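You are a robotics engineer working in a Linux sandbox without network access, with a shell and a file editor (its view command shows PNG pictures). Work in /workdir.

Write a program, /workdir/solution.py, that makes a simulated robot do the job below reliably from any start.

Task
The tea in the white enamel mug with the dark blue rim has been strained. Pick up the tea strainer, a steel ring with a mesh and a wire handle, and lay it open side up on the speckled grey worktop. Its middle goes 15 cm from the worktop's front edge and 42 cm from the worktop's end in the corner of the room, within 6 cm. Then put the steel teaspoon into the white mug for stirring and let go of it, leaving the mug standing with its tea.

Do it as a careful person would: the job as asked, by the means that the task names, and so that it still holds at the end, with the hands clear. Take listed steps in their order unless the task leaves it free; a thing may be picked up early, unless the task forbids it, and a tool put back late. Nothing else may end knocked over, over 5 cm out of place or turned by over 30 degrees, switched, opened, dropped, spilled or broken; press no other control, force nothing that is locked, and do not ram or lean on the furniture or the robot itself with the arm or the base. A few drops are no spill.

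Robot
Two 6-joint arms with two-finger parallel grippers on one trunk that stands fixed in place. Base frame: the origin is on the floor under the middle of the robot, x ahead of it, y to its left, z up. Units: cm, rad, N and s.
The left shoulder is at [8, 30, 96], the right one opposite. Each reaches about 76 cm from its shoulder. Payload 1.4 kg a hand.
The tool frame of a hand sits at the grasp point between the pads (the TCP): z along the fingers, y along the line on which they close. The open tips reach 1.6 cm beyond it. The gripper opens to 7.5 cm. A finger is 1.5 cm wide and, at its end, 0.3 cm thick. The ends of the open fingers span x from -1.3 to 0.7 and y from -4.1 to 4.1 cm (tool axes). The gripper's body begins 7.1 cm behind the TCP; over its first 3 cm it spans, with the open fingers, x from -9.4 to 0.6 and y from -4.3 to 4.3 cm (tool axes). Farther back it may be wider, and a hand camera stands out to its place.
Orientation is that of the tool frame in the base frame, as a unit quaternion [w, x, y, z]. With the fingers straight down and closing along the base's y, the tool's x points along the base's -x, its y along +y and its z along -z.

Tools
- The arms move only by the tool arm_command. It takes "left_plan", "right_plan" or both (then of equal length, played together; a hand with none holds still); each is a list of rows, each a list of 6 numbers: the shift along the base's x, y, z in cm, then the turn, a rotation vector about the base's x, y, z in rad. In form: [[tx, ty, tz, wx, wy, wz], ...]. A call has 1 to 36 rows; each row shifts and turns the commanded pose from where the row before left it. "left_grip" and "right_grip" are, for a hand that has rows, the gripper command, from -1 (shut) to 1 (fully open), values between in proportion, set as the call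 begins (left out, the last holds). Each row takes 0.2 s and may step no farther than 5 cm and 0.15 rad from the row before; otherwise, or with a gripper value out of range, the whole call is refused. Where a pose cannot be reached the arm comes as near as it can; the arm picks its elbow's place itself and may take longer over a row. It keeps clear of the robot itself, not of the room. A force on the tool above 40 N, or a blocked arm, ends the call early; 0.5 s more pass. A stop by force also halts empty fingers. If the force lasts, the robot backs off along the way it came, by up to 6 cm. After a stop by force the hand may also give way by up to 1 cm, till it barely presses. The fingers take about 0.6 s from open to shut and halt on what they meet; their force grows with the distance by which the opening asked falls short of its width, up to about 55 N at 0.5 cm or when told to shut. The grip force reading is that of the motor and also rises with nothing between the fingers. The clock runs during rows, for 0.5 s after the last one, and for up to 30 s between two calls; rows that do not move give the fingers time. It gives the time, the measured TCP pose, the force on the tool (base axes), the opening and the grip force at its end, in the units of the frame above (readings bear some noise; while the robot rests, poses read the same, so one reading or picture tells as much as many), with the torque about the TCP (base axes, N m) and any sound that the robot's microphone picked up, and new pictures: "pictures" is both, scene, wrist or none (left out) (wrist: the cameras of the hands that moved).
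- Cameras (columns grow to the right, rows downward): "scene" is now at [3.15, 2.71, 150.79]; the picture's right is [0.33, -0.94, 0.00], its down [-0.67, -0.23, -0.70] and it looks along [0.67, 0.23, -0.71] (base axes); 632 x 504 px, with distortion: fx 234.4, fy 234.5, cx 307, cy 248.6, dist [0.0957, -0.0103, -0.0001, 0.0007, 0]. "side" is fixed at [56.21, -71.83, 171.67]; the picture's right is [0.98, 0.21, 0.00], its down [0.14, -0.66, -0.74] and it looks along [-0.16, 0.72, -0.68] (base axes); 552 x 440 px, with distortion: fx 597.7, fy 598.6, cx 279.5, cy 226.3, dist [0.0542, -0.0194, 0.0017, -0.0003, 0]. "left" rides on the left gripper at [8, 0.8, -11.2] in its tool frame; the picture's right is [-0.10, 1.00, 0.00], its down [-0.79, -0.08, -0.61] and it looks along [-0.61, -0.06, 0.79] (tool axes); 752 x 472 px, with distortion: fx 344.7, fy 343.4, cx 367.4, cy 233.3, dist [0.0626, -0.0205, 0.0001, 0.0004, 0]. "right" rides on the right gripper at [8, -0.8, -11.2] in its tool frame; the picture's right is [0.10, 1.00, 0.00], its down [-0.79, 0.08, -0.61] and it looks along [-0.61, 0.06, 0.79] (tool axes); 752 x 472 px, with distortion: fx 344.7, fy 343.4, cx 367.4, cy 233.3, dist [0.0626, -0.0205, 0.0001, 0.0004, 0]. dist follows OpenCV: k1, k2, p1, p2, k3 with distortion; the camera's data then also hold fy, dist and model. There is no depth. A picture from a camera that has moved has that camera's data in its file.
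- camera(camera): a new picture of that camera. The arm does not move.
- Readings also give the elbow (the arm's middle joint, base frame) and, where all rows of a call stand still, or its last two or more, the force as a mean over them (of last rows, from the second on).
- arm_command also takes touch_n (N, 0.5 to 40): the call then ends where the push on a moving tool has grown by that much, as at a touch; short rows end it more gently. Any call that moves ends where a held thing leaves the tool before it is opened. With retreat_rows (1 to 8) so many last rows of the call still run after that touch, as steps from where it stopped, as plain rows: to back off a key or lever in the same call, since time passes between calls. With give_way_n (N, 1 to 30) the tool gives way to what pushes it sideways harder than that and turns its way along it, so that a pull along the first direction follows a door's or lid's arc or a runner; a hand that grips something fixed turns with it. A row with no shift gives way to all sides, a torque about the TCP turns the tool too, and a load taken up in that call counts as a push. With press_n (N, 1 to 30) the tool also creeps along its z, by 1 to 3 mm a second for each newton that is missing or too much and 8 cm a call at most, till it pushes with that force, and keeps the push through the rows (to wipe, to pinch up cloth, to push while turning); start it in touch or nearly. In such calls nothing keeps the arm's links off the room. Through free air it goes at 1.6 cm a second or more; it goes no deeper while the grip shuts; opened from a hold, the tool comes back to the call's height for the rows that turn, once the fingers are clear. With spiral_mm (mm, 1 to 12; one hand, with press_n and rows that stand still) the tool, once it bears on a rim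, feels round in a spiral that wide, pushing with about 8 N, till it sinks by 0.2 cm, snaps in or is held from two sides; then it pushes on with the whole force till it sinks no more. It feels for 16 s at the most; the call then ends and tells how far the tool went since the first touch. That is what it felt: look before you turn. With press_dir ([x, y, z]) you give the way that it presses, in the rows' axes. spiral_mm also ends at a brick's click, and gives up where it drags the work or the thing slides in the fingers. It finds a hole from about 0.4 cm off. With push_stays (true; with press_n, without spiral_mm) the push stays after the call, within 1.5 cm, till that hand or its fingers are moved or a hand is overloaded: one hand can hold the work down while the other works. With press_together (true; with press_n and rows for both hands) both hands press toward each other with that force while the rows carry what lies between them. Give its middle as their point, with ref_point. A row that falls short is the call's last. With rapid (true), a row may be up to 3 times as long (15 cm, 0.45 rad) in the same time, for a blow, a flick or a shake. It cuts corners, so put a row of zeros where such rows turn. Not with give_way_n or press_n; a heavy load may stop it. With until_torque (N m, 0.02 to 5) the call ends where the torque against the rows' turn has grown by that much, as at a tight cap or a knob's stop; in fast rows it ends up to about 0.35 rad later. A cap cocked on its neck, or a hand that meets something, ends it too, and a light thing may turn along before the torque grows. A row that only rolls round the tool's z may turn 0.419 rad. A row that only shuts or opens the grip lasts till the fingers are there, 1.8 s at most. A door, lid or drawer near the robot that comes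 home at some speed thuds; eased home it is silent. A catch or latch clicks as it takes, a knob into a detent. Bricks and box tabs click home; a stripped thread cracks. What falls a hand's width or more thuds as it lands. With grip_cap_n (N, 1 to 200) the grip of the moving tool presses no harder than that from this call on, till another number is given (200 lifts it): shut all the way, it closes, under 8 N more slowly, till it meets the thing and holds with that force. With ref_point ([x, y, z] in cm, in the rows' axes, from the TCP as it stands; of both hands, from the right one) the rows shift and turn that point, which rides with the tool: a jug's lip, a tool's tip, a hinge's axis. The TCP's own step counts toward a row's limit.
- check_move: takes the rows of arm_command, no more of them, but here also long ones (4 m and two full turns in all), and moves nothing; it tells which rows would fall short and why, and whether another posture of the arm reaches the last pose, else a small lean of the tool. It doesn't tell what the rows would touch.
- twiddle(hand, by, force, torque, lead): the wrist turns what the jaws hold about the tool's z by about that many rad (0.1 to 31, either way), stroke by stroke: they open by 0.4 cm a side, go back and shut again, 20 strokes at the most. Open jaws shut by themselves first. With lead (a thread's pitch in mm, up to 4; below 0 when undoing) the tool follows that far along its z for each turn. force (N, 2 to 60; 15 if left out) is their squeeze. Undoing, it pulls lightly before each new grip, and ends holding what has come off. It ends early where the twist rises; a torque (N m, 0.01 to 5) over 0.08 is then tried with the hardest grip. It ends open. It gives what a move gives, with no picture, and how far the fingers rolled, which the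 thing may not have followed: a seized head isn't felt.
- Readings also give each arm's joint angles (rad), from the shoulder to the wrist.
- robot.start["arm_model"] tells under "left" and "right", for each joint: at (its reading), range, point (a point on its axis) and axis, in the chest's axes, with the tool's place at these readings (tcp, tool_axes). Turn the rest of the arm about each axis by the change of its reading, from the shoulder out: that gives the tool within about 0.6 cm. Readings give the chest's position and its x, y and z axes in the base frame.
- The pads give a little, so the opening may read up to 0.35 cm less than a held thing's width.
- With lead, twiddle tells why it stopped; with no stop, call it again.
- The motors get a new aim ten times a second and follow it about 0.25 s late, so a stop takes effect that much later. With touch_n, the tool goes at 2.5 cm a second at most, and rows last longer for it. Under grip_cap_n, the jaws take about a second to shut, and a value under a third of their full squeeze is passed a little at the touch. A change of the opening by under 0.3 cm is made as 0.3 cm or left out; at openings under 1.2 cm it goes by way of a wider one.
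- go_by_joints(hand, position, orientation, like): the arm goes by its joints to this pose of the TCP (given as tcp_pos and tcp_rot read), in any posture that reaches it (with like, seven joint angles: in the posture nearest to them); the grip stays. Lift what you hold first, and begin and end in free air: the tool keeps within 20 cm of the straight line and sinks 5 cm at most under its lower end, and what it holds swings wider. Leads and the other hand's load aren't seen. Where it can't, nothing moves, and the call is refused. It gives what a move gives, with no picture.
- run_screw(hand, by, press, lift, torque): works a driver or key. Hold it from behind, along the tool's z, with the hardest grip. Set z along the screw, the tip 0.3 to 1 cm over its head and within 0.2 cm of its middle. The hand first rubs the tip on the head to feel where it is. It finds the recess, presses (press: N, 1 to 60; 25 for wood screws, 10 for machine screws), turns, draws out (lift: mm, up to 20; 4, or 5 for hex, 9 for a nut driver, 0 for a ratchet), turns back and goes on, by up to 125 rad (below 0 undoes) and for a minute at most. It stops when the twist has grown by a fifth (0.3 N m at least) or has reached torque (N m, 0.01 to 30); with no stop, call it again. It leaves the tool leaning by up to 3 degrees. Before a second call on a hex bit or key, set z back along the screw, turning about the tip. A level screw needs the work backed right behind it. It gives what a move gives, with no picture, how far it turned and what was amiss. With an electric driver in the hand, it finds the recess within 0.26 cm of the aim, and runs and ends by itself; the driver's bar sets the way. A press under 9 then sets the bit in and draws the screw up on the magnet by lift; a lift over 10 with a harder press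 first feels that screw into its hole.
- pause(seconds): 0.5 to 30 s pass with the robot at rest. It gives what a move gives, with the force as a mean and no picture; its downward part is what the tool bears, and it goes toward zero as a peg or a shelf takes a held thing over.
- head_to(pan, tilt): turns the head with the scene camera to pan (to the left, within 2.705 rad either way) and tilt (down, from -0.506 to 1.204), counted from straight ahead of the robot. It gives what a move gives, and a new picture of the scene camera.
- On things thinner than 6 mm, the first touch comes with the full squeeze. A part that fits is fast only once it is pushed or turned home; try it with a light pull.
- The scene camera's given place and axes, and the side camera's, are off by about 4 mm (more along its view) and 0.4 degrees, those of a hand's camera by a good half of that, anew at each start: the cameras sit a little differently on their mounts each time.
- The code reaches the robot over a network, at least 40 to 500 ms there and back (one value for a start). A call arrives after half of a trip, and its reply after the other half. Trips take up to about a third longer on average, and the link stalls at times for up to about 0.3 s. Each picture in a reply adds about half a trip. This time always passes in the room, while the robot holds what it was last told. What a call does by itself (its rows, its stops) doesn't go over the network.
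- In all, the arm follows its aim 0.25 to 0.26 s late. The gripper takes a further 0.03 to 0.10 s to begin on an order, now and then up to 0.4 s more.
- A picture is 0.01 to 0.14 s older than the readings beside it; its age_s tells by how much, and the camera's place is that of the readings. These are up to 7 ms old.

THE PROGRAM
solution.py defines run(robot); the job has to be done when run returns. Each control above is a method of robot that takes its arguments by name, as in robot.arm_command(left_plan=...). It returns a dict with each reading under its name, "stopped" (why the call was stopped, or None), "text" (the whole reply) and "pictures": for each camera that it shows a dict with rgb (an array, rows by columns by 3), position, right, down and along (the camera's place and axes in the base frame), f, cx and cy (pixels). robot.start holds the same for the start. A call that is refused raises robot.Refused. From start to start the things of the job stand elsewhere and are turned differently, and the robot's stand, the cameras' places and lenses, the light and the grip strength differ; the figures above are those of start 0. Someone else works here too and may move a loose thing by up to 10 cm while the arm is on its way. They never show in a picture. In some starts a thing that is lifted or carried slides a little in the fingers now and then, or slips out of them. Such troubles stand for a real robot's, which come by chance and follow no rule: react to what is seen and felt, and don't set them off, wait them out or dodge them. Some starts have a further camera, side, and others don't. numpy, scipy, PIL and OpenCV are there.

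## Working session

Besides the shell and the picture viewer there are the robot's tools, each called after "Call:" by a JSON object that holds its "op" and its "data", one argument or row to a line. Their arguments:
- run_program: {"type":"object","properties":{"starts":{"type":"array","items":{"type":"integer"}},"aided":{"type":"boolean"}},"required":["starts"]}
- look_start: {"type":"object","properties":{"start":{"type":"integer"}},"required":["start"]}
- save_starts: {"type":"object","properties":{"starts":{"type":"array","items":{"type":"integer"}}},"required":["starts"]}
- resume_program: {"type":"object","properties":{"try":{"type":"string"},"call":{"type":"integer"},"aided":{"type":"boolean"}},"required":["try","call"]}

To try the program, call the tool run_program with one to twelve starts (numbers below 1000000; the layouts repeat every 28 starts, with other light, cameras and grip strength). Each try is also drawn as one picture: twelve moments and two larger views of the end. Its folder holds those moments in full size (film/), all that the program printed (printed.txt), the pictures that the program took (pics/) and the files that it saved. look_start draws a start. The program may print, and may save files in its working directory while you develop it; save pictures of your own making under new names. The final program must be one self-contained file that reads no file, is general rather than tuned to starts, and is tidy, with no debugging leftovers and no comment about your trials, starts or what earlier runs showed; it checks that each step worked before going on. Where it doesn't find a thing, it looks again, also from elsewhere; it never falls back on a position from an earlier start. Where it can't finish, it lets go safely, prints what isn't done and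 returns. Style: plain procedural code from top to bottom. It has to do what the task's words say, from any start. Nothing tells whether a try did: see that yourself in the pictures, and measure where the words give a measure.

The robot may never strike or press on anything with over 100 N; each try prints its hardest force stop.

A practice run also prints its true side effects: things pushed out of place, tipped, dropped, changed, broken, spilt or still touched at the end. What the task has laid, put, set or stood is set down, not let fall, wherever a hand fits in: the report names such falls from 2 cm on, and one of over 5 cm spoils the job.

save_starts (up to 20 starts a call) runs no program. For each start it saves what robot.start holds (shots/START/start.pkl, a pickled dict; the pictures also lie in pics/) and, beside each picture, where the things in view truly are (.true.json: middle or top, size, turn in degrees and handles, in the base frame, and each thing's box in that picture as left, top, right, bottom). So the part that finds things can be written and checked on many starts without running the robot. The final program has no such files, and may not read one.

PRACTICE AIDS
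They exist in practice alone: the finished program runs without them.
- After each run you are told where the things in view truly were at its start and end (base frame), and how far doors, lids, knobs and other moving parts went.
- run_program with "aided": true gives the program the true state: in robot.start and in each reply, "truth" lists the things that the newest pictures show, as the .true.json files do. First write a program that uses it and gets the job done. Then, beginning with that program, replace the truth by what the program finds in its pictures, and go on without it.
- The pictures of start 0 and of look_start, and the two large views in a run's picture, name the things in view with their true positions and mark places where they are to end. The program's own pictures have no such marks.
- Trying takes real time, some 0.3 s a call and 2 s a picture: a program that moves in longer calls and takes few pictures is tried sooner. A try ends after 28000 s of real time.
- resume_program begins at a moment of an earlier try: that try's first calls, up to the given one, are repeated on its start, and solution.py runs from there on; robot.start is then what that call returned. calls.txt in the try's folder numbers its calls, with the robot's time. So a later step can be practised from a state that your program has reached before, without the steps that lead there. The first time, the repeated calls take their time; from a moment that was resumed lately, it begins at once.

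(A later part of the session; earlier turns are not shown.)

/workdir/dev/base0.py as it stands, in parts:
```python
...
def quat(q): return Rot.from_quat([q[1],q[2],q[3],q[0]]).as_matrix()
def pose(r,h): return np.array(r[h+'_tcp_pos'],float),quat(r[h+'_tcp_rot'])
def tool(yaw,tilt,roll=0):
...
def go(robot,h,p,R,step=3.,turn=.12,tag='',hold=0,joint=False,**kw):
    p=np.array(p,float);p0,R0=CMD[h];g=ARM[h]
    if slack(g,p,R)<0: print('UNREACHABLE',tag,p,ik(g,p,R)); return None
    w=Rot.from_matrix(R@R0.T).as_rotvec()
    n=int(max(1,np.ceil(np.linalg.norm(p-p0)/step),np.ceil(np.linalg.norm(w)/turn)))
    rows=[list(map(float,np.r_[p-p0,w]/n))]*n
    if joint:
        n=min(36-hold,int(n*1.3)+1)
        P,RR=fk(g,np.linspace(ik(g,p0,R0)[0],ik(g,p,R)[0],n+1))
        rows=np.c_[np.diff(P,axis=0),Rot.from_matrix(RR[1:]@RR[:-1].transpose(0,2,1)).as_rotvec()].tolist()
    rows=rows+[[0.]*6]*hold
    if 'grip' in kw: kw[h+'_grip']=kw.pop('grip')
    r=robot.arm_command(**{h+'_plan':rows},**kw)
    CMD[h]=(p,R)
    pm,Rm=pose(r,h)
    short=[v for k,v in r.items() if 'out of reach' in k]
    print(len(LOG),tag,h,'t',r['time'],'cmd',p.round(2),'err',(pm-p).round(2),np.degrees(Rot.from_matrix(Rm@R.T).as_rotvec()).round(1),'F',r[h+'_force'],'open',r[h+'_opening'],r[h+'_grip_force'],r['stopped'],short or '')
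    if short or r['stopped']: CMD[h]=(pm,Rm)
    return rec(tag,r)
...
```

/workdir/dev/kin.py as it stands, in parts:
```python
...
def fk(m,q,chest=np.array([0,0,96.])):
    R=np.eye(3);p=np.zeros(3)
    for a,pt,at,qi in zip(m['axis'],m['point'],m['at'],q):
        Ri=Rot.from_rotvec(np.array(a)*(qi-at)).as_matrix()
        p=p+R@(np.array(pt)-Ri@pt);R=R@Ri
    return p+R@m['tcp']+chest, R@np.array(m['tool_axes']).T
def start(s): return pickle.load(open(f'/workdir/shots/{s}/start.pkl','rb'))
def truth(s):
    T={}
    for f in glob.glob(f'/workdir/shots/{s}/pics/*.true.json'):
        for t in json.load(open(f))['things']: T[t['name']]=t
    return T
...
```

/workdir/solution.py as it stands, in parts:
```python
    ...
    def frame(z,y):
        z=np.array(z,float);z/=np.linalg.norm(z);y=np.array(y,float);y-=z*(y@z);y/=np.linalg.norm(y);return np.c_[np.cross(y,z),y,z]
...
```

View /workdir/v/a.png

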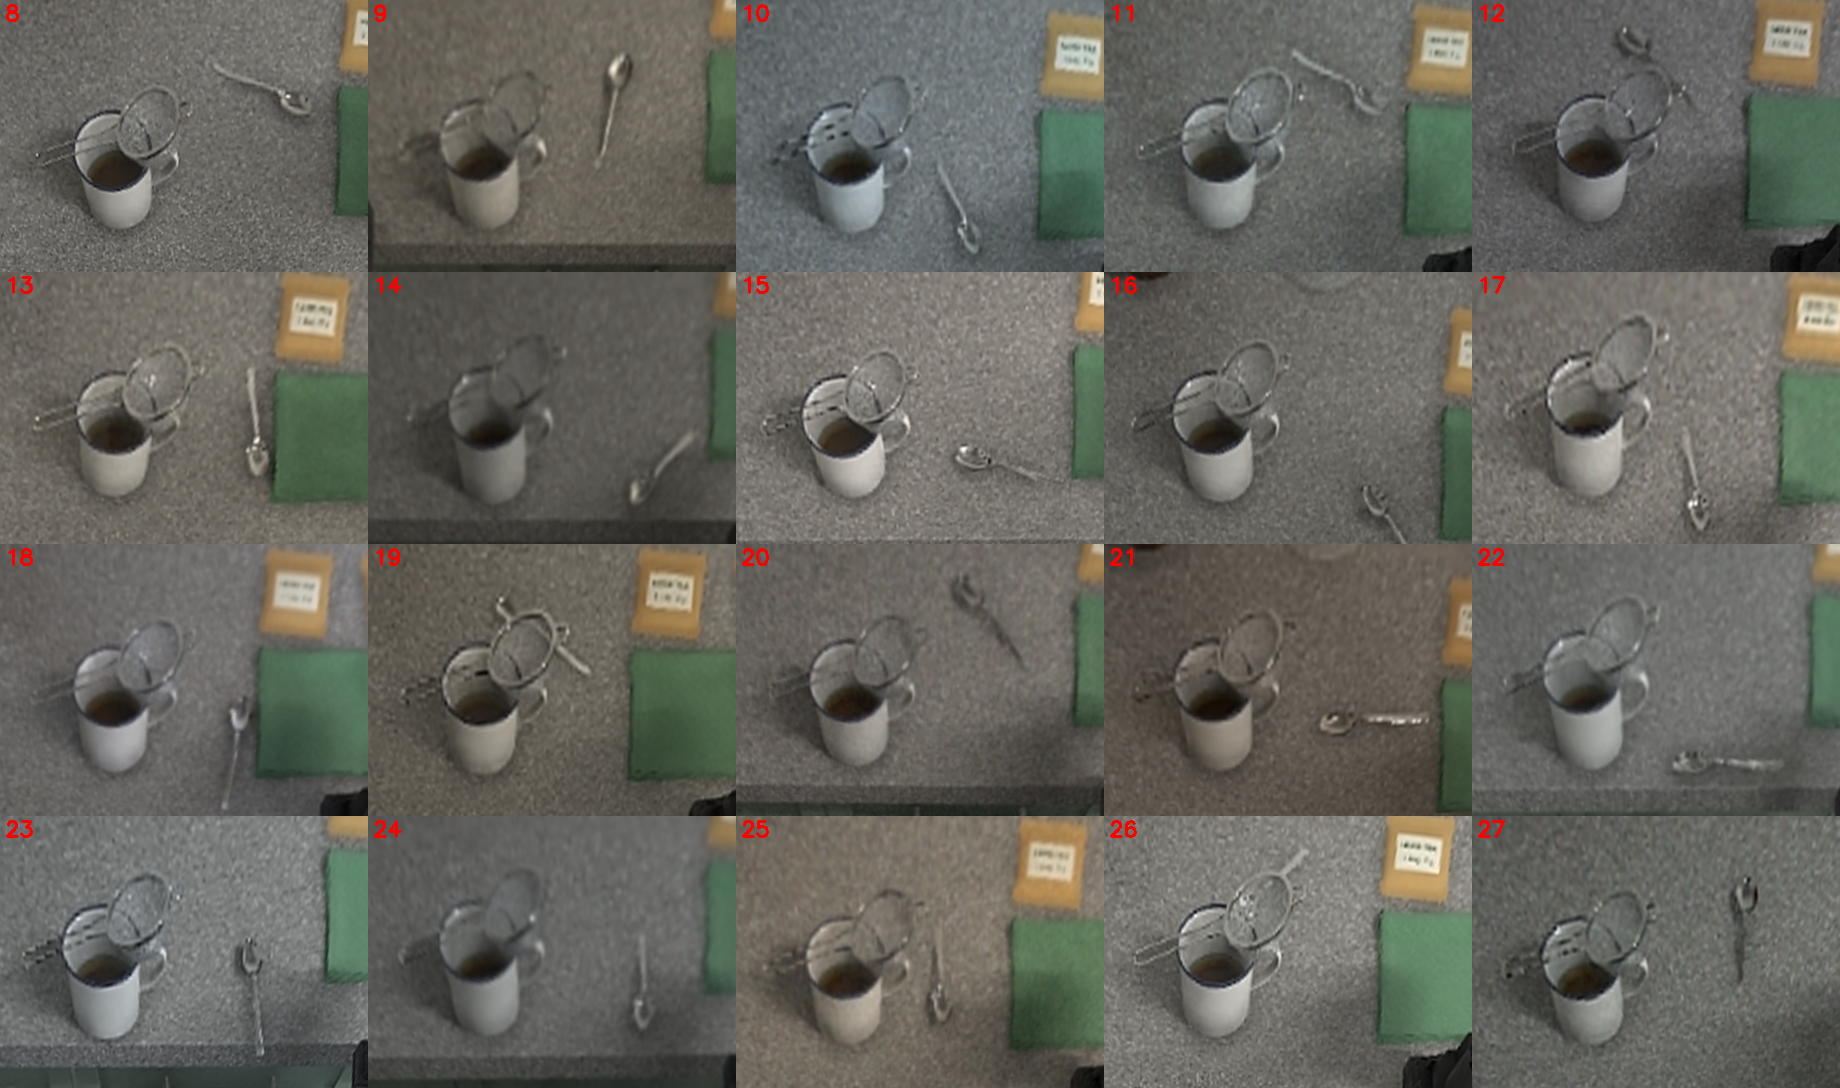

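```bash
cd /workdir && mkdir -p src && cat > src/10_head.py <<'E'
"""Lay the tea strainer on the worktop, then stand the teaspoon in the enamel mug.

Lengths are in cm and in the base frame. A pose is a 4 x 4 matrix; most functions take whole stacks of them.
"""
import cv2
import numpy as np
from scipy import ndimage
from scipy.spatial.transform import Rotation

HANDS = ("left", "right")
UP = np.array([0.0, 0.0, 1.0])

# The job.
FROM_FRONT, FROM_END, TOLERANCE = 15.0, 42.0, 6.0

# Sizes of the furniture and the things.
WORKTOP = 91.0
MUG_RADIUS, MUG_HEIGHT = 4.3, 8.0

# Strainer frame: origin in the ring's centre, handle along -x, open side +z. Balls are x, y, z, radius.
RING_RADIUS, BOWL_DEPTH, HANDLE_END, STRAINER_MIDDLE = 3.25, 3.0, -13.8, -4.7
SLOPE_ON_MUG, SLOPE_ON_WORKTOP = 21.0, 13.0
STRAINER_BALLS = np.array([[0, 0, 0, 3.3], [4, 0, 0, 0.7]] + [[x, 0, 0, 0.8] for x in (-5, -7, -9, -11, -13)])

# Spoon frame: origin on the worktop under the middle of the lying spoon, bowl along +x.
SPOON_TIP = np.array([7.0, 0.0, 0.7])
SPOON_BALLS = np.array([[5.5, 0, 1.2, 1.5], [3.8, 0, 1.2, 1.3]] + [[x, 0, 0.6, 0.6] for x in (-6.5, -4.5, -2.5, -0.5, 1.5)])

# The hand in its tool frame: one finger as x, z, radius and the rest, with the camera on its stalk, as balls.
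FINGER = np.array([[0.35, 1.3, 0.3], [-0.5, 0.5, 0.3], [0.3, 0.2, 0.4], [-1.3, -0.4, 0.4], [0.1, -1.4, 0.6],
                   [-2.2, -1.6, 0.6], [-0.3, -3.3, 1.0], [-3.6, -3.4, 0.9], [-0.6, -5.8, 1.35], [-3.4, -5.8, 1.35],
                   [-6.0, -5.8, 1.1]])
HAND_BALLS = np.array([[x, y, z, 1.6] for x in (-1.0, -4.4, -7.9) for y in (-2.8, 0.0, 2.8) for z in (-7.3, -9.0)]
                      + [[-4.4, 0, z, 3.0] for z in (-11, -14, -17)]
                      + [[x, 0, -13.3, 1.0] for x in (1.0, 4.0, 6.5)] + [[9.3, 0, -13.0, 1.8]])
FINGERTIP = np.array([0.35, 0.0, 1.3])
FINGERTIP_RADIUS = 0.3
FULL_OPENING = 7.5


class Unfinished(Exception):
    """The job can't be carried on."""


# ---------------------------------------------------------------- poses

def combinations(*axes):
    """Every combination of the given values, as one flat array for each axis."""
    return [a.ravel().astype(float) for a in np.meshgrid(*axes, indexing="ij")]


def shift(x, y, z):
    x, y, z = np.broadcast_arrays(x, y, z)
    pose = np.zeros(x.shape + (4, 4)) + np.eye(4)
    pose[..., :3, 3] = np.stack([x, y, z], -1)
    return pose


def turn(axis, degrees):
    angle = np.radians(degrees)
    i, j = {"x": (1, 2), "y": (2, 0), "z": (0, 1)}[axis]
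    pose = np.zeros(np.shape(angle) + (4, 4)) + np.eye(4)
    pose[..., i, i] = pose[..., j, j] = np.cos(angle)
    pose[..., j, i], pose[..., i, j] = np.sin(angle), -np.sin(angle)
    return pose


def at(pose, points):
    """Where points given in the frame of each pose lie."""
    points = np.asarray(points, float)
    if points.ndim == 1:
        return pose[..., :3, :3] @ points + pose[..., :3, 3]
    return points @ np.swapaxes(pose[..., :3, :3], -1, -2) + pose[..., None, :3, 3]


def heading(pose):
    return np.degrees(np.arctan2(pose[..., 1, 0], pose[..., 0, 0]))


def pointing_down(tilt):
    """The tool with its fingers down, leaning toward +x by tilt, its camera on the -x side."""
    return turn("y", 180.0 - tilt)


def between(start, end, count):
    """Poses on the straight way from start to end, both included."""
    part = np.linspace(0, 1, count)[:, None]
    swing = Rotation.from_matrix(end[:3, :3] @ start[:3, :3].T).as_rotvec()
    poses = shift(*(start[:3, 3] + part * (end[:3, 3] - start[:3, 3])).T)
    poses[:, :3, :3] = Rotation.from_rotvec(part * swing).as_matrix() @ start[:3, :3]
    return poses


# ---------------------------------------------------------------- the arm's geometry

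def read_arm(model, chest):
    """Link lengths and joint ranges, in the angles that joints_for uses."""
    used = [0, 1, 3, 4, 5, 6]
    points, axes = np.array(model["point"], float)[used], np.array(model["axis"], float)[used]
    tool = shift(*(model["tcp"] + chest))
    tool[:3, :3] = np.array(model["tool_axes"]).T
    outward = np.cross(axes[1], UP)
    wrist = points[5] + axes[5] * ((points[4] - points[5]) @ axes[5])
    chain = [complex((p - points[0]) @ outward, p[2]) for p in (*points[1:4], wrist)]
    arm = {"base": points[0] * [1, 1, 0] + chest, "shoulder": chain[0], "links": np.abs(np.diff(chain)),
           "wrist": tool[:3, :3].T @ (wrist - model["tcp"])}
    sense = np.sign([axes[0][2], -1, -1, -1, axes[4] @ np.cross(tool[:3, 2], axes[1]), axes[5] @ tool[:3, 2]])
    play = (np.array(model["range"]) - np.array(model["at"])[:, None])[used]
    ends = joints_for(arm, tool)[0][:, None] + sense[:, None] * play
    arm["low"], arm["high"] = ends.min(1), ends.max(1)
    return arm


def in_arm_plane(yaw, point):
    """A point of the arm's upright plane, given as outward + 1j * up, as a vector in space."""
    return np.stack([point.real * np.cos(yaw), point.real * np.sin(yaw), point.imag], -1)


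def joints_for(arm, tool):
    """The joint angles for tool poses, and the length that the arm has to spare there."""
    upper, fore, link = arm["links"]
    wrist = at(tool, arm["wrist"]) - arm["base"]
    yaw = np.arctan2(wrist[..., 1], wrist[..., 0])
    local = (turn("z", -np.degrees(yaw)) @ tool)[..., :3, :3]
    pitch = np.arctan2(local[..., 2, 2], local[..., 0, 2])
    swing = np.arcsin(np.clip(local[..., 1, 2], -1, 1))
    hinge = local[..., 2, :] * np.cos(pitch)[..., None] - local[..., 0, :] * np.sin(pitch)[..., None]
    roll = np.arctan2(hinge[..., 1], -hinge[..., 0])
    span = np.hypot(wrist[..., 0], wrist[..., 1]) + 1j * wrist[..., 2] - link * np.exp(1j * pitch) - arm["shoulder"]
    bend = np.arccos(np.clip((np.abs(span) ** 2 - upper ** 2 - fore ** 2) / (2 * upper * fore), -1, 1))
    lift = np.angle(span) + np.arctan2(fore * np.sin(bend), upper + fore * np.cos(bend))
    return np.stack([yaw, lift, -bend, pitch - lift + bend, swing, roll], -1), upper + fore - np.abs(span)


def arm_chain(arm, joints):
    """Elbow, end of the forearm and direction of the wrist link in the arm's plane."""
    ways = np.exp(1j * np.cumsum(joints[..., 1:4], -1))
    elbow = arm["shoulder"] + arm["links"][0] * ways[..., 0]
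    return elbow, elbow + arm["links"][1] * ways[..., 1], ways[..., 2]


def tool_for(arm, joints):
    _, forearm, way = arm_chain(arm, joints)
    wrist = arm["base"] + in_arm_plane(joints[..., 0], forearm + arm["links"][2] * way)
    angles = np.degrees(joints)
    return (shift(*np.moveaxis(wrist, -1, 0)) @ turn("z", angles[..., 0]) @ turn("y", -np.angle(way, deg=True))
            @ turn("z", angles[..., 4]) @ turn("y", 90.0) @ turn("z", angles[..., 5]) @ shift(*-arm["wrist"]))


def joint_room(arm, joints):
    return np.minimum(joints - arm["low"], arm["high"] - joints).min(-1)


def arm_balls(arm, tools, opening, load=None):
    """Balls that cover the load, the fingers, the hand and the arm, in that order: centres and radii."""
    fingers = [np.c_[FINGER[:, 0], side * (opening / 2 + FINGER[:, 2]), FINGER[:, 1:]] for side in (-1, 1)]
    balls = np.vstack(([] if load is None else [load]) + fingers + [HAND_BALLS])
    joints = joints_for(arm, tools)[0]
    elbow, forearm, way = arm_chain(arm, joints)
    flat = np.stack([forearm + way * (arm["links"][2] - 1.5 + 6j), forearm + way * (2 + 3j)]
                    + [forearm + (elbow - forearm) * part for part in np.linspace(0, 1, 7)], -1)
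    centres = np.concatenate([at(tools, balls[:, :3]), arm["base"] + in_arm_plane(joints[..., :1], flat)], -2)
    return centres, np.r_[balls[:, 3], np.full(flat.shape[-1], 4.0)]


def held_balls(hold, balls):
    """A held thing's balls in the tool frame; hold is the tool's pose in the thing's frame."""
    return np.c_[at(np.linalg.inv(hold), balls[:, :3]), balls[:, 3]]


# ---------------------------------------------------------------- room to move

def outside_corner(a, b):
    """Signed distance from the region where both a and b are negative."""
    return np.hypot(np.maximum(a, 0), np.maximum(b, 0)) + np.minimum(np.maximum(a, b), 0)


def gap_to_things(job, centres):
    """Distance of points from the enamel mug's wall and from all else that stands on the worktop."""
    height = centres[..., 2] - WORKTOP
    from_axis = np.linalg.norm(centres[..., :2] - job["mug"][:2], axis=-1)
    gap = outside_corner(np.abs(from_axis - MUG_RADIUS + 0.15) - 0.15, height - MUG_HEIGHT)
    cells = np.moveaxis((centres[..., :2] - MAP_CORNER) / MAP_STEP, -1, 0)
    for top, distance in job["clutter"]:
        gap = np.minimum(gap, outside_corner(ndimage.map_coordinates(distance, cells, order=1, mode="nearest"),
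                                             height - top))
    return gap


def clearance(job, hand, tools, opening, load=None, touching=False):
    """The least gap round the arm at each tool pose. With touching, fingers and load may meet the worktop."""
    centres, radii = arm_balls(job[hand], tools, opening, load)
    to_worktop = outside_corner(job["front"] - centres[..., 0], centres[..., 2] - WORKTOP) - radii
    if touching:
        to_worktop = to_worktop[..., 2 * len(FINGER) + (0 if load is None else len(load)):]
    return np.minimum(to_worktop.min(-1), (gap_to_things(job, centres) - radii).min(-1))


def awkwardness(job, hand, tools, opening, load=None, cost=0.0):
    """Adds to cost how tight each tool pose is for the joints and in the room; infinite if it won't do."""
    joints, spare = joints_for(job[hand], tools)
    room = joint_room(job[hand], joints)
    cost = cost + np.maximum(0, 1 - room / 0.2) + np.maximum(0, 1 - spare / 2.5)
    cost[(room < 0.04) | (spare < 0.6)] = np.inf
    possible = np.flatnonzero(np.isfinite(cost))
    for first in range(0, len(possible), 4000):
        batch = possible[first:first + 4000]
        gap = clearance(job, hand, tools[batch], opening, load, touching=True)
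        cost[batch] += np.where(gap < 0.4, np.inf, 3 * np.maximum(0, 1 - gap / 3) ** 2)
    return cost


# ---------------------------------------------------------------- moving

def tool_pose(job, hand):
    w, x, y, z = job["reply"][hand + "_tcp_rot"]
    pose = shift(*job["reply"][hand + "_tcp_pos"])
    pose[:3, :3] = Rotation.from_quat([x, y, z, w]).as_matrix()
    return pose


def opening_of(job, hand):
    return job["reply"][hand + "_opening"]


def follow(job, hand, path, pace):
    """Plays a closely sampled path at about pace cm a row. False if the arm stopped or fell short."""
    turns = Rotation.from_matrix(path[1:, :3, :3] @ np.swapaxes(path[:-1, :3, :3], 1, 2)).magnitude()
    way = np.r_[0, np.cumsum(np.maximum(np.linalg.norm(np.diff(path[:, :3, 3], axis=0), axis=1), 28 * turns))]
    stations = np.searchsorted(way, np.linspace(0, way[-1], int(way[-1] / pace) + 2)[1:-1])
    path = path[np.r_[0, stations, -1].astype(int)]
    for first in range(0, len(path) - 1, 36):
        part = path[first:first + 37]
        turns = Rotation.from_matrix(part[1:, :3, :3] @ np.swapaxes(part[:-1, :3, :3], 1, 2)).as_rotvec()
        rows = np.c_[np.diff(part[:, :3, 3], axis=0), turns].tolist()
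        reply = job["reply"] = job["robot"].arm_command(**{hand + "_plan": rows})
        if reply["stopped"] or "out of reach" in reply["text"]:
            job[hand]["aim"] = tool_pose(job, hand)
            return False
        job[hand]["aim"] = part[-1]
    return True


def go_straight(job, hand, goal, pace=1.5):
    return follow(job, hand, between(job[hand]["aim"], goal, 200), pace)


def travel(job, hand, goal, load=None, pace=3.0):
    """Goes to goal joint by joint, with the arm raised on the way as far as it takes to keep clear."""
    arm = job[hand]
    start, end = joints_for(arm, arm["aim"])[0], joints_for(arm, goal)[0]
    part = np.linspace(0, 1, 401)
    best_cost, best_path = np.inf, None
    for rise, lead, lag in zip(*combinations([0, 0.08, 0.16, 0.26, 0.4, 0.6], [0, 0.25], [0, 0.25])):
        joints = start + np.interp(part, [lead, 1 - lag], [0, 1])[:, None] * (end - start)
        joints[:, 1] += rise * np.sin(np.pi / 2 * np.interp(part, [0, 0.3, 0.7, 1], [0, 1, 1, 0]))
        path = tool_for(arm, joints)
        probes = path[::10]
        gap = clearance(job, hand, probes, opening_of(job, hand), load)
        wanted = np.minimum(4.0, np.minimum(*(gap[i] + 0.3 * np.linalg.norm(probes[:, :3, 3] - probes[i, :3, 3], axis=1)
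                                              for i in (0, -1))))
        cost = np.max(wanted - gap) + 2 * rise + 0.2 * (lead + lag)
        if cost < best_cost and gap.min() > min(0.8, gap[0], gap[-1]) - 0.3 and joints[:, 1].max() < arm["high"][1]:
            best_cost, best_path = cost, path
    return best_path is not None and follow(job, hand, best_path, pace)


def set_opening(job, hand, opening, **options):
    job["reply"] = job["robot"].arm_command(**{hand + "_plan": [[0.0] * 6] * 3,
                                               hand + "_grip": 2 * opening / FULL_OPENING - 1}, **options)


def settle(job, hand, goal, within=0.25):
    """Takes out what the soft joints have left between the tool and goal."""
    for _ in range(2):
        miss = goal[:3, 3] - tool_pose(job, hand)[:3, 3]
        if np.linalg.norm(miss) > within:
            go_straight(job, hand, shift(*np.clip(0.8 * miss, -1, 1)) @ job[hand]["aim"])


def park(job, hand):
    """Draws the arm back over its own base, clear of the worktop and out of the head's view."""
    side = np.sign(job[hand]["base"][1])
    goal = shift(*(job[hand]["base"] + [19, 3 * side, 8])) @ turn("z", 10 * side) @ pointing_down(25.0)
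    if np.linalg.norm(goal[:3, 3] - job[hand]["aim"][:3, 3]) > 2:
        travel(job, hand, goal)


MAP_CORNER, MAP_STEP, MAP_SHAPE = np.array([20.0, -60.0]), 0.25, (360, 560)
E
cat > src/30_plan.py <<'E'


# ---------------------------------------------------------------- choosing grips and places

STRAINER_OPENING, SPOON_OPENING, RELEASE_OPENING = 5.0, 3.4, 2.6


def backed_off(tools, back, up):
    return shift(0, 0, up) @ tools @ shift(0, 0, -back)


def strainer_hold(along, tilt):
    return shift(along, 0, 0) @ pointing_down(tilt) @ shift(0, 0, -0.3)


def strainer_places(job):
    """Poses in which the strainer may be let go, bowl on the worktop, and what speaks against each."""
    steps = np.arange(-4, 4.1, 1.0)
    dx, dy, yaw = combinations(steps, steps, np.arange(-180, 180, 15))
    goal = strainer_goal(job)
    flat = shift(goal[0] + dx, goal[1] + dy, WORKTOP + BOWL_DEPTH) @ turn("z", yaw) @ shift(-STRAINER_MIDDLE, 0, 0)
    balls = at(flat, STRAINER_BALLS[:, :3])
    gap = (gap_to_things(job, balls) - STRAINER_BALLS[:, 3]).min(1)
    ring_off = np.linalg.norm(flat[:, :2, 3] - goal, axis=1)
    cost = (np.hypot(dx, dy) / 3) ** 2 + 0.4 * np.maximum(0, ring_off - 3.5) + 3 * np.maximum(0, 1 - gap / 3.5) ** 2
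    cost[(gap < 0.8) | (np.hypot(dx, dy) > TOLERANCE - 1.5) | (balls[..., 0].min(1) < job["front"] + 1)] = np.inf
    best = np.argsort(cost)[:500]
    return flat[best], cost[best]


def plan_laying(job, hand, hold, places):
    """The best tool pose for letting go of the strainer, and its cost."""
    flat, place_cost = places
    index, slope, roll = combinations(np.arange(len(flat)), [9, 4, 0], [-25, -12, 0, 12, 25])
    index = index.astype(int)
    tools = flat[index] @ turn("y", -slope) @ turn("x", roll) @ hold
    cost = place_cost[index] + (9 - slope) / 9 + (roll / 20) ** 2
    cost = awkwardness(job, hand, tools, STRAINER_OPENING, cost=cost)
    cost = awkwardness(job, hand, backed_off(tools, 1, 4), STRAINER_OPENING, cost=cost)
    return tools[np.argmin(cost)], cost.min()


def plan_strainer(job, strainer):
    """The hand, its pose on the strainer's handle before it shuts and its hold afterwards, or None."""
    along, tilt, skew, roll = combinations([-11.8, -11.0, -9.0, -7.0], np.arange(-20, 46, 5), [-20, -10, 0, 10, 20],
                                           np.arange(-28, 29, 7))
    grips = shift(along, 0, 0) @ turn("x", roll) @ turn("z", skew) @ strainer_hold(0, tilt)
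    tools = strainer @ grips
    base_cost = (skew / 12) ** 2 + (roll / 14) ** 2 + ((tilt - 20) / 40) ** 2
    base_cost[at(tools, FINGERTIP)[:, 2] < WORKTOP + FINGERTIP_RADIUS] = np.inf
    places = strainer_places(job)
    best_cost, best = np.inf, None
    for hand in HANDS:
        cost = awkwardness(job, hand, tools, STRAINER_OPENING, cost=base_cost)
        cost = awkwardness(job, hand, backed_off(tools, 2.5, 2.5), STRAINER_OPENING, cost=cost)
        for lean in np.unique(tilt):
            i = np.argmin(np.where(tilt == lean, cost, np.inf))
            if tilt[i] == lean and cost[i] < best_cost:
                hold = strainer_hold(along[i], lean)
                total = cost[i] + plan_laying(job, hand, hold, places)[1]
                if total < best_cost:
                    best_cost, best = total, (hand, grips[i], hold)
                    NOTE = (hand, along[i], lean, skew[i], roll[i], cost[i], total) #DEV
    if best: note('strainer plan', NOTE) #DEV
    return best


def spoon_grip(along, flip, tilt, skew=0.0, roll=0.0):
    """The tool in the lying spoon's frame, fingertips on the worktop at both sides of the handle."""
    return (shift(along, 0, FINGERTIP_RADIUS) @ turn("x", roll) @ turn("z", flip + skew) @ pointing_down(tilt)
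            @ shift(*-FINGERTIP))


def plan_dipping(job, hand, hold):
    """Tool poses with the spoon's bowl over the mug and down in it, and their cost."""
    azimuth, slope, spin = combinations(np.arange(0, 360, 15), [52, 58, 66, 76, 88], np.arange(0, 360, 15))
    attitude = turn("z", azimuth) @ turn("y", slope) @ turn("x", spin) @ shift(*-SPOON_TIP) @ hold
    ahead = at(turn("z", azimuth), [1, 0, 0]).T / np.tan(np.radians(slope))
    x, y = job["mug"][:2]
    inside = shift(x + 3.0 * ahead[0], y + 3.0 * ahead[1], WORKTOP + 1.0) @ attitude
    over = shift(x + 0.8 * ahead[0], y + 0.8 * ahead[1], WORKTOP + MUG_HEIGHT + 2.0) @ attitude
    cost = awkwardness(job, hand, over, 1.0, cost=np.abs(slope - 58) / 15)
    cost = awkwardness(job, hand, inside, RELEASE_OPENING, cost=cost)
    cost = awkwardness(job, hand, backed_off(inside, 4, 1), RELEASE_OPENING, cost=cost)
    best = np.argmin(cost)
    return over[best], inside[best], cost[best]


def picking_cost(job, hand, tools, cost):
    """Adds to cost what speaks against going down on the worktop at these tool poses."""
    cost = cost + 2 * np.maximum(0, job["front"] + 0.8 - at(tools, FINGERTIP)[:, 0])
    cost = awkwardness(job, hand, tools, SPOON_OPENING, cost=cost)
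    return awkwardness(job, hand, backed_off(tools, 2.5, 2.0), SPOON_OPENING, cost=cost)


def spoon_places(job, dipping):
    """Free places where the spoon would lie well for being taken to the mug, and their cost."""
    x, y, yaw = combinations(job["front"] + np.arange(5, 26, 2.0), np.arange(-30, 31, 2.0), np.arange(-120, 121, 15))
    places = shift(x, y, WORKTOP) @ turn("z", yaw)
    balls = at(places, SPOON_BALLS[:, :3])
    gap = np.minimum(gap_to_things(job, balls), balls[..., 0] - job["front"]) - SPOON_BALLS[:, 3]
    places, gap = places[gap.min(1) > 1.5], gap.min(1)[gap.min(1) > 1.5]
    cost = np.full(len(places), np.inf)
    for (hand, flip, tilt), onward in dipping.items():
        if flip == 0 and np.isfinite(onward):
            cost = np.minimum(cost, picking_cost(job, hand, places @ spoon_grip(-3.3, flip, tilt), onward))
    cost += np.maximum(0, 1 - gap / 4)
    best = np.argsort(cost)[:400]
    return places[best], cost[best]


def plan_spoon(job, spoon, dipping):
    """How to take the spoon: hand, grip and hold, and a tool pose to put it down at if it must be turned first."""
    along, flip, tilt, skew, roll = combinations([-3.3, -2.5, -1.0, 0.5], [0, 180], SPOON_TILTS, [-24, -12, 0, 12, 24],
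                                                 [-16, -8, 0, 8, 16])
    grips = spoon_grip(along, flip, tilt, skew, roll)
    base_cost = (skew / 18) ** 2 + (roll / np.interp(along, [-3.3, 0.5], [6, 12])) ** 2
    picking = {hand: picking_cost(job, hand, spoon @ grips, base_cost) for hand in HANDS}
    best_cost, best = np.inf, None
    for hand in HANDS:
        cost = picking[hand] + [dipping[hand, f, t] for f, t in zip(flip, tilt)]
        cost += np.where(along < -2, along + 3.3, np.inf)
        i = np.argmin(cost)
        if cost[i] < best_cost:
            best_cost, best = cost[i], (hand, grips[i], spoon_grip(along[i], flip[i], tilt[i]), None)
            NOTE = (hand, along[i], flip[i], tilt[i], skew[i], roll[i], picking[hand][i], cost[i]) #DEV
    detour = 3.0
    if best_cost <= detour + min(dipping.values()):
        note('spoon plan', NOTE) #DEV
        return best
    places, place_cost = spoon_places(job, dipping)
    index, lean = combinations(np.arange(len(places)), [-30, -15, 0, 15, 30])
    index = index.astype(int)
    for hand in HANDS:
        tried = set()
        for i in np.argsort(picking[hand]):
            if not detour + picking[hand][i] + place_cost.min(initial=np.inf) < best_cost:
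                break
            if (along[i], flip[i], tilt[i]) in tried:
                continue
            tried.add((along[i], flip[i], tilt[i]))
            hold = spoon_grip(along[i], flip[i], tilt[i])
            tools = places[index] @ turn("x", lean) @ hold
            cost = detour + picking[hand][i] + place_cost[index] + (lean / 25) ** 2
            cost = picking_cost(job, hand, tools, np.where(cost < best_cost, cost, np.inf))
            if cost.min() < best_cost:
                best_cost, best = cost.min(), (hand, grips[i], hold, tools[np.argmin(cost)])
                k = np.argmin(cost); NOTE = (hand, along[i], flip[i], tilt[i], skew[i], roll[i], picking[hand][i], 'to', *places[index[k], :2, 3], heading(places[index[k]]), lean[k], place_cost[index[k]], cost[k]) #DEV
    if best: note('spoon plan', NOTE) #DEV
    return best


SPOON_TILTS = np.arange(-30, 51, 5.0)


def dipping_costs(job):
    """For each hand and way of holding the spoon, the cost of getting the spoon into the mug."""
    return {(hand, flip, tilt): plan_dipping(job, hand, spoon_grip(-3.3, flip, tilt))[2] + ((tilt - 30) / 50) ** 2 + flip / 360
            for hand in HANDS for flip in (0, 180) for tilt in SPOON_TILTS}


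def strainer_goal(job):
    return np.array([job["front"] + FROM_FRONT, job["end"] - FROM_END])
E
cat > dev/aid.py <<'E'


def note(*a):
    def f(x):
        if isinstance(x,(tuple,list,np.ndarray)): return '['+' '.join(f(y) for y in x)+']'
        return f'{x:.2f}'.rstrip('0').rstrip('.') if isinstance(x,(float,np.floating)) else str(x)
    print(*[f(x) for x in a])

def true_world(job,T,strainer=False):
    e=lambda t:np.array([np.cos(np.radians(t['yaw'])),np.sin(np.radians(t['yaw']))])
    m=T['enamel mug'];b=T['mug'];top=T['store unit worktop']['top']
    mug=np.array(m['centre'][:2])-1.6*e(m);bl=np.array(b['centre'][:2])-1.9*e(b)
    X,Y=np.indices(MAP_SHAPE)*MAP_STEP+MAP_CORNER[:,None,None]
    disc=lambda c,r: np.hypot(X-c[0],Y-c[1])-r
    mid=np.minimum.reduce([disc(bl,3.9),disc(bl+5*e(b),1.2),disc(bl+6.7*e(b),1)])
    hd=np.minimum(disc(mug+5.2*e(m),1),disc(mug+6.6*e(m),1))
    low=outside_corner(Y-(top[1]-14),top[0]-23.5-X)
    job.update(front=top[0]-30,end=top[1]+70,mug=np.r_[mug,WORKTOP],clutter=[(9.5,mid),(7.3,hd),(1.,low),(22,top[0]+6-X)])
    if strainer:
        s=T['tea strainer'];c=np.array(s['centre'][:2])
        job['clutter'].append((4.5,np.minimum.reduce([disc(c+4.7*e(s),3.5)]+[disc(c-k*e(s),1) for k in range(9)])))
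def true_spoon(T):
    t=T['teaspoon'];return shift(t['centre'][0],t['centre'][1],WORKTOP)@turn('z',t['yaw'])
def true_strainer(T):
    t=T['tea strainer'];return shift(*t['centre'])@turn('z',t['yaw'])@turn('y',-t['tilt'])@shift(4.4,0,0.85)@turn('y',-13.)
E
cat > dev/t3.py <<'E'
import sys,time; sys.path.insert(0,'dev')
from kin import start,truth
exec(open('src/10_head.py').read()+open('src/30_plan.py').read()+open('dev/aid.py').read())
d=start(0);job={h:read_arm(d['arm_model'][h],np.array([0,0,96.])) for h in HANDS}
T0=shift(40,10,100.)@turn('z',20.)@turn('x',15.)@pointing_down(30.)
print(np.abs(tool_for(job['left'],joints_for(job['left'],T0)[0])-T0).max())
for s in range(28):
    T=truth(s);true_world(job,T);t=time.time();print(s,end=' ')
    r=plan_strainer(job,true_strainer(T))
    if r:
        tl=plan_laying(job,r[0],r[2],strainer_places(job))[0]@np.linalg.inv(r[2]);note('     laid',at(tl,[STRAINER_MIDDLE,0,0])[:2]-strainer_goal(job),heading(tl),tl[2,:3],time.time()-t)
    else: print('NONE')
    true_world(job,T,True);t=time.time();dp=dipping_costs(job);t1=time.time()-t;print('     ',end='')
    r=plan_spoon(job,true_spoon(T),dp)
    if not r: print('NONE',min(dp.values()))
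    if time.time()-t>2.5: note('      time',t1,time.time()-t)
E
python3 dev/t3.py
```

```text
3.552713678800501e-15
0 strainer plan [left -11.8 25 0 0 0.11 0.67]
     laid [-1.96 -0.04] -45 [0.16 0 0.99] 0.76
     spoon plan [right -3.3 0 30 0 0 0 1.25]
1 strainer plan [left -11.8 30 0 7 0.71 0.9]
     laid [-0.94 0] 0 [0.16 0 0.99] 0.36
     spoon plan [right -3.3 0 45 0 0 0 1.71]
2 strainer plan [left -11.8 25 0 0 0.12 0.31]
     laid [-0.94 0] 0 [0.16 0 0.99] 0.62
     spoon plan [right -2.5 180 35 -12 8 2.43 5.93]
3 strainer plan [left -11.8 25 0 0 0.11 0.31]
     laid [-0.94 0] 0 [0.16 0 0.99] 0.75
     spoon plan [right -3.3 0 30 0 0 0 1.25]
4 strainer plan [left -11.8 20 0 7 0.4 0.59]
     laid [-0.94 0] 0 [0.16 0 0.99] 0.59
     spoon plan [right -3.3 0 40 0 0 0 1.62]
5 strainer plan [left -11.8 35 0 0 0.28 2.2]
     laid [-1.96 -2.04] -45 [0.16 0 0.99] 0.5
     spoon plan [right -2.5 180 35 0 0 0.22 to 43.4 14 -90 15 1.46 5.37]
6 strainer plan [left -11.8 25 0 0 0.11 0.3]
     laid [-0.94 0] 0 [0.16 0 0.99] 0.71
     spoon plan [left -3.3 0 30 0 0 0 1.15]
7 strainer plan [left -11.8 20 0 7 0.4 0.61]
     laid [-0.94 -0.01] -15 [0.16 0 0.99] 0.66
     spoon plan [right -3.3 180 25 0 -8 2.29 4.74]
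8 strainer plan [left -11.8 25 0 0 0.11 0.3]
     laid [-0.94 0] 0 [0.16 0 0.99] 0.7
     spoon plan [right -3.3 180 30 -12 0 1.25 4.04]
9 strainer plan [left -11.8 35 0 7 1.16 1.36]
     laid [-0.94 0] 0 [0.16 0 0.99] 0.4
     spoon plan [right -3.3 0 45 12 0 0.51 2.22]
10 strainer plan [left -11.8 20 0 7 0.4 0.65]
     laid [-0.95 -0.03] -30 [0.16 0 0.99] 0.67
     spoon plan [right -2.5 180 20 0 -8 2.38 4.77]
11 strainer plan [left -11.8 30 0 0 0.18 0.44]
     laid [-0.95 -0.03] -30 [0.16 0 0.99] 0.69
     spoon plan [right 0.5 180 40 0 8 0.57 to 43.4 14 -90 15 1.37 5.4]
12 strainer plan [left -11.8 35 0 0 0.28 2.05]
     laid [-1.96 -1.04] -45 [0.16 0 0.99] 0.52
     spoon plan [right -3.3 0 40 0 0 0.18 1.54]
13 strainer plan [left -11.8 35 0 0 0.28 1.66]
     laid [-1.96 -1.04] -45 [0.16 0 0.99] 0.68
     spoon plan [right -3.3 180 20 24 8 5.62 7.22]
14 strainer plan [left -11.8 35 0 14 1.55 1.74]
     laid [-0.94 0] 0 [0.16 0 0.99] 0.26
     spoon plan [right -2.5 180 30 12 -8 2.27 4.71]
15 strainer plan [left -11.8 20 0 7 0.4 0.59]
     laid [-0.94 0] 0 [0.16 0 0.99] 0.69
     spoon plan [right -3.3 0 35 0 0 0.03 1.36]
16 strainer plan [left -11.8 20 0 7 0.4 0.59]
     laid [-0.94 0] 0 [0.16 0 0.99] 0.92
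     spoon plan [right -3.3 0 40 0 0 0.3 1.73]
17 strainer plan [left -11.8 45 10 14 3.52 3.74]
     laid [-0.94 -0.01] -15 [0.16 0 0.99] 0.32
     spoon plan [right -1 180 35 0 -16 3.9 to 60.4 -10 -60 30 5.8 15.93]
18 strainer plan [left -11.8 30 0 0 0.18 2.94]
     laid [-2.97 -1.05] -60 [0.16 0.21 0.97] 0.35
     spoon plan [right -3.3 0 40 0 0 0.73 2.11]
19 strainer plan [left -11.8 35 0 0 0.28 2.77]
     laid [-1.96 -2.04] -45 [0.16 0 0.99] 0.39
     spoon plan [right -3.3 0 40 0 0 0.47 1.89]
20 strainer plan [left -11.8 20 0 7 0.4 0.59]
     laid [-0.94 0] 0 [0.16 0 0.99] 0.53
     spoon plan [right -3.3 0 40 0 0 0 1.43]
21 strainer plan [left -11.8 35 0 7 0.61 0.8]
     laid [-0.94 0] 0 [0.16 0 0.99] 0.79
     spoon plan [right -3.3 0 40 -24 0 1.88 3.64]
22 strainer plan [left -11.8 40 0 14 1.64 1.83]
     laid [-0.94 0] 0 [0.16 0 0.99] 0.31
     spoon plan [right -3.3 0 45 -12 0 0.53 2.39]
23 strainer plan [left -11.8 30 0 14 1.34 1.53]
     laid [-0.94 0] 0 [0.16 0 0.99] 0.2
     spoon plan [right -3.3 0 45 0 0 0 1.71]
24 strainer plan [left -11.8 40 0 14 1.68 1.87]
     laid [-0.94 0] 0 [0.16 0 0.99] 0.31
     spoon plan [right -2.5 180 35 0 -8 2.4 5.9]
25 strainer plan [left -11.8 35 0 0 0.32 1.39]
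     laid [-1.96 -1.04] -45 [0.16 0 0.99] 0.69
     spoon plan [right -2.5 180 25 12 -8 2.89 6.14]
26 strainer plan [left -11.8 35 0 0 0.28 1.44]
     laid [-1.96 -1.04] -45 [0.16 0 0.99] 0.66
     NONE 1.2494198910914798
27 strainer plan [left -11.8 25 0 7 0.46 0.67]
     laid [-0.94 -0.01] -15 [0.16 0 0.99] 0.65
     spoon plan [right -3.3 0 40 0 0 0 1.76]
```

```bash
cd /workdir && python3 - <<'E'
import re
p='src/10_head.py';s=open(p).read()
s=s.replace('''    fingers = [np.c_[FINGER[:, 0], side * (opening / 2 + FINGER[:, 2]), FINGER[:, 1:]] for side in (-1, 1)]
    balls = np.vstack(([] if load is None else [load]) + fingers + [HAND_BALLS])
''','''    parts = [] if load is None else [(tools, load)]
    parts += [(tools @ shift(0, side * opening / 2, 0), np.c_[FINGER[:, 0], side * FINGER[:, 2], FINGER[:, 1:]])
              for side in (-1, 1)]
    parts.append((tools, HAND_BALLS))
''')
s=s.replace('''    centres = np.concatenate([at(tools, balls[:, :3]), arm["base"] + in_arm_plane(joints[..., :1], flat)], -2)
    return centres, np.r_[balls[:, 3], np.full(flat.shape[-1], 4.0)]
''','''    centres = [at(pose, balls[:, :3]) for pose, balls in parts] + [arm["base"] + in_arm_plane(joints[..., :1], flat)]
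    radii = [balls[:, 3] for _, balls in parts] + [np.full(flat.shape[-1], 4.0)]
    return np.concatenate(centres, -2), np.concatenate(radii)
''')
s=s.replace("clearance(job, hand, tools[batch], opening, load, touching=True)","clearance(job, hand, tools[batch], np.broadcast_to(opening, cost.shape)[batch], load, touching=True)")
s=s.replace("[[9.3, 0, -13.0, 1.8]]","[[9.3, y, -13.0, 1.5] for y in (-0.8, 0.8)]")
open(p,'w').write(s)
p='src/30_plan.py';s=open(p).read()
s=s.replace('''def picking_cost(job, hand, tools, cost):''','''def picking_cost(job, hand, tools, cost, opening=SPOON_OPENING):''')
s=s.replace('''    cost = awkwardness(job, hand, tools, SPOON_OPENING, cost=cost)
    return awkwardness(job, hand, backed_off(tools, 2.5, 2.0), SPOON_OPENING, cost=cost)''','''    cost = awkwardness(job, hand, tools, opening, cost=cost)
    return awkwardness(job, hand, backed_off(tools, 2.5, 2.0), opening, cost=cost)''')
s=s.replace('''combinations([-3.3, -2.5, -1.0, 0.5], [0, 180], SPOON_TILTS, [-24, -12, 0, 12, 24],
                                                 [-16, -8, 0, 8, 16])''','''combinations([-3.3, -2.5, -1.0, 1.0], [0, 180], SPOON_TILTS,
                                                 np.arange(-48, 49, 12), [-16, -8, 0, 8, 16])
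    opening = SPOON_OPENING / np.cos(np.radians(skew)) + 1.5 * np.abs(np.tan(np.radians(skew)))''')
s=s.replace("base_cost = (skew / 18) ** 2 +","base_cost = (skew / 24) ** 2 +")
s=s.replace("spoon @ grips, base_cost) for","spoon @ grips, base_cost, opening) for")
s=s.replace("(hand, grips[i], spoon_grip(along[i], flip[i], tilt[i]), None)","(hand, grips[i], opening[i], spoon_grip(along[i], flip[i], tilt[i]), None)")
s=s.replace("(hand, grips[i], hold, tools[np.argmin(cost)])","(hand, grips[i], opening[i], hold, tools[np.argmin(cost)])")
open(p,'w').write(s)
E
cat > dev/spy.py <<'E'


import pickle, time, traceback
KEEP=('tea strainer','teaspoon','enamel mug','mug','store unit worktop')
class Spy:
    def __init__(s,r): s.r=r; s.start=r.start; s.Refused=r.Refused; s.log=[]; s.T={}; s.tag=''; s.last=r.start; s.add('start',{},r.start)
    def add(s,name,kw,rep):
        rep=dict(rep)
        rep['truth']=[t for t in rep.get('truth',[]) if t['name'] in KEEP]
        for t in rep['truth']: s.T[t['name']]=t
        if 'time' in rep: s.last=rep
        s.log.append((s.tag or name,{**s.last,**rep},kw)); s.tag=''
    def __getattr__(s,name):
        def f(**kw):
            rep=getattr(s.r,name)(**kw); s.add(name,kw,rep)
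            if rep.get('stopped') or 'out of reach' in rep['text'] or 'sound' in rep['text']:
                print('  !! call',len(s.log)-1,rep.get('stopped'),[l[:150] for l in rep['text'].split('\n') if 'reach' in l or 'sound' in l])
            return rep
        return f
_run=run
def run(robot):
    spy=Spy(robot)
    try: _run(spy)
    except Exception: print(traceback.format_exc())
    pickle.dump(spy.log,open('log.pkl','wb'))
E
cat > dev/flow_aid.py <<'E'


def look(job,camera,tag=''):
    job['robot'].tag=tag
    return job['robot'].camera(camera=camera)['pictures'][camera]
def state(job,hand,name,tag):
    t=job['robot'].T[name];r=job['reply'];inv=np.linalg.inv(tool_pose(job,hand))
    note(' ',len(job['robot'].log)-1,tag,'open',r[hand+'_opening'],r[hand+'_grip_force'],'Fz',r[hand+'_force'][2],'miss',(tool_pose(job,hand)-job[hand]['aim'])[:3,3].round(1),'thing',t['centre'],t['yaw'],t['tilt'],'in tool',at(inv,t['centre']).round(1))
def run(robot):
    job={'robot':robot,'reply':robot.start}
    for h in HANDS:
        job[h]=read_arm(robot.start['arm_model'][h],np.array(robot.start['chest position']));job[h]['aim']=tool_pose(job,h)
    T=robot.T;true_world(job,T)
    robot.tag='first';robot.head_to(pan=0.15,tilt=0.85)
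    for h in HANDS: park(job,h)
    look(job,'scene','survey')
    for attempt in range(3):
        true_world(job,T);S=true_strainer(T)
        hand,grip,hold=plan_strainer(job,S)
        travel(job,hand,backed_off(S@grip,2.5,2.5));look(job,hand,'s_hover')
        if np.abs(true_strainer(T)-S).max()>.7: note('strainer moved',T['tea strainer']['centre'],T['enamel mug']['centre']);robot.pause(seconds=2);look(job,'scene','moved');continue
        set_opening(job,hand,STRAINER_OPENING)
        go_straight(job,hand,S@grip,1.);settle(job,hand,S@grip);look(job,hand,'s_at');state(job,hand,'tea strainer','at')
        if np.abs(true_strainer(T)-S).max()>.7: note('strainer moved late',T['tea strainer']['centre'],T['enamel mug']['centre']);go_straight(job,hand,backed_off(S@grip,2.5,2.5));robot.pause(seconds=2);look(job,'scene','moved');continue
        break
    set_opening(job,hand,0);state(job,hand,'tea strainer','shut');note('   expect',at(np.linalg.inv(hold),[-4.48,0,0.16]).round(1))
    load=held_balls(hold,STRAINER_BALLS)
    go_straight(job,hand,backed_off(S@grip,1,3.),1.);state(job,hand,'tea strainer','lifted')
    place=plan_laying(job,hand,hold,strainer_places(job))[0]
    travel(job,hand,backed_off(place,1,4),load);look(job,hand,'s_held');look(job,'scene','s_held');state(job,hand,'tea strainer','over')
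    go_straight(job,hand,place,.8);state(job,hand,'tea strainer','down')
    set_opening(job,hand,STRAINER_OPENING);state(job,hand,'tea strainer','open')
    go_straight(job,hand,backed_off(place,1,4));look(job,hand,'s_laid');park(job,hand);set_opening(job,hand,7.5)
    look(job,'scene','laid');note('off goal',np.array(T['tea strainer']['centre'][:2])-strainer_goal(job))
    true_world(job,T,True);dipping=dipping_costs(job)
    for attempt in range(5):
        true_world(job,T,True);S=true_spoon(T)
        hand,grip,opening,hold,put=plan_spoon(job,S,dipping)
        travel(job,hand,backed_off(S@grip,7,3));set_opening(job,hand,7.5);look(job,hand,'p_high')
        go_straight(job,hand,backed_off(S@grip,2.5,2));look(job,hand,'p_hover')
        if np.abs(true_spoon(T)-S).max()>.7: note('spoon moved',T['teaspoon']['centre']);robot.pause(seconds=2);look(job,'scene','moved');continue
        set_opening(job,hand,opening)
        go_straight(job,hand,backed_off(S@grip,0,1),1.);settle(job,hand,backed_off(S@grip,0,1));look(job,hand,'p_at')
        if np.abs(true_spoon(T)-S).max()>.7: note('spoon moved late',T['teaspoon']['centre']);go_straight(job,hand,backed_off(S@grip,2.5,2));robot.pause(seconds=2);look(job,'scene','moved');continue
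        go_straight(job,hand,shift(0,0,-1.8)@job[hand]['aim'],.5);state(job,hand,'teaspoon','down');note('   tip z',at(tool_pose(job,hand),FINGERTIP)[2]-WORKTOP-FINGERTIP_RADIUS)
        set_opening(job,hand,0);state(job,hand,'teaspoon','shut');note('   expect',at(np.linalg.inv(hold),[0,0,0.7]).round(1))
        go_straight(job,hand,backed_off(S@grip,0.5,2.5),1.);state(job,hand,'teaspoon','lifted')
        if opening_of(job,hand)<.1: set_opening(job,hand,opening);look(job,'scene','miss');continue
        load=held_balls(hold,SPOON_BALLS)
        if put is not None:
            travel(job,hand,backed_off(put,2.5,2),load);go_straight(job,hand,backed_off(put,0,.2),.8);state(job,hand,'teaspoon','put')
            set_opening(job,hand,SPOON_OPENING);go_straight(job,hand,backed_off(put,2.5,2));look(job,hand,'p_put');state(job,hand,'teaspoon','let go');continue
        over,inside,c=plan_dipping(job,hand,hold)
        travel(job,hand,over,load);look(job,hand,'p_over');look(job,'scene','p_over');state(job,hand,'teaspoon','over')
        if opening_of(job,hand)<.1: set_opening(job,hand,opening);continue
        go_straight(job,hand,inside,1.);look(job,hand,'p_in');state(job,hand,'teaspoon','in')
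        set_opening(job,hand,RELEASE_OPENING);state(job,hand,'teaspoon','open')
        go_straight(job,hand,backed_off(inside,4,1),1.);set_opening(job,hand,7.5);look(job,hand,'p_done');park(job,hand);look(job,'scene','done');state(job,hand,'teaspoon','end')
        break
E
cat src/10_head.py src/30_plan.py dev/aid.py dev/flow_aid.py dev/spy.py > solution.py; python3 dev/t3.py | grep -v -e laid -e strainer | awk 'NR>1' | grep -n -e NONE -e ' 180 '
```

```text
3:     spoon plan [right -3.3 180 35 -24 8 2.87 5.5]
6:     spoon plan [right -3.3 180 30 0 0 0.57 3.6]
8:     spoon plan [right -3.3 180 30 12 0 0.6 3.64]
9:     spoon plan [right -3.3 180 30 -12 0 1.06 3.36]
11:     spoon plan [right -3.3 180 25 0 0 2.34 4.34]
12:     spoon plan [right 1 180 40 0 8 0.45 to 43.4 14 -90 15 1.37 5.45]
14:     NONE 1.1903386306039963
15:     spoon plan [right -2.5 180 30 12 -8 2.2 4.64]
18:     spoon plan [right -1 180 35 0 -16 3.9 to 60.4 -10 -60 30 5.8 15.93]
25:     spoon plan [right -2.5 180 35 12 -8 2.31 5.73]
26:     spoon plan [right -3.3 180 30 12 0 1.53 4.57]
27:     spoon plan [right -3.3 180 40 48 -8 7.85 to 43.4 16 -90 15 1.46 12.85]
```

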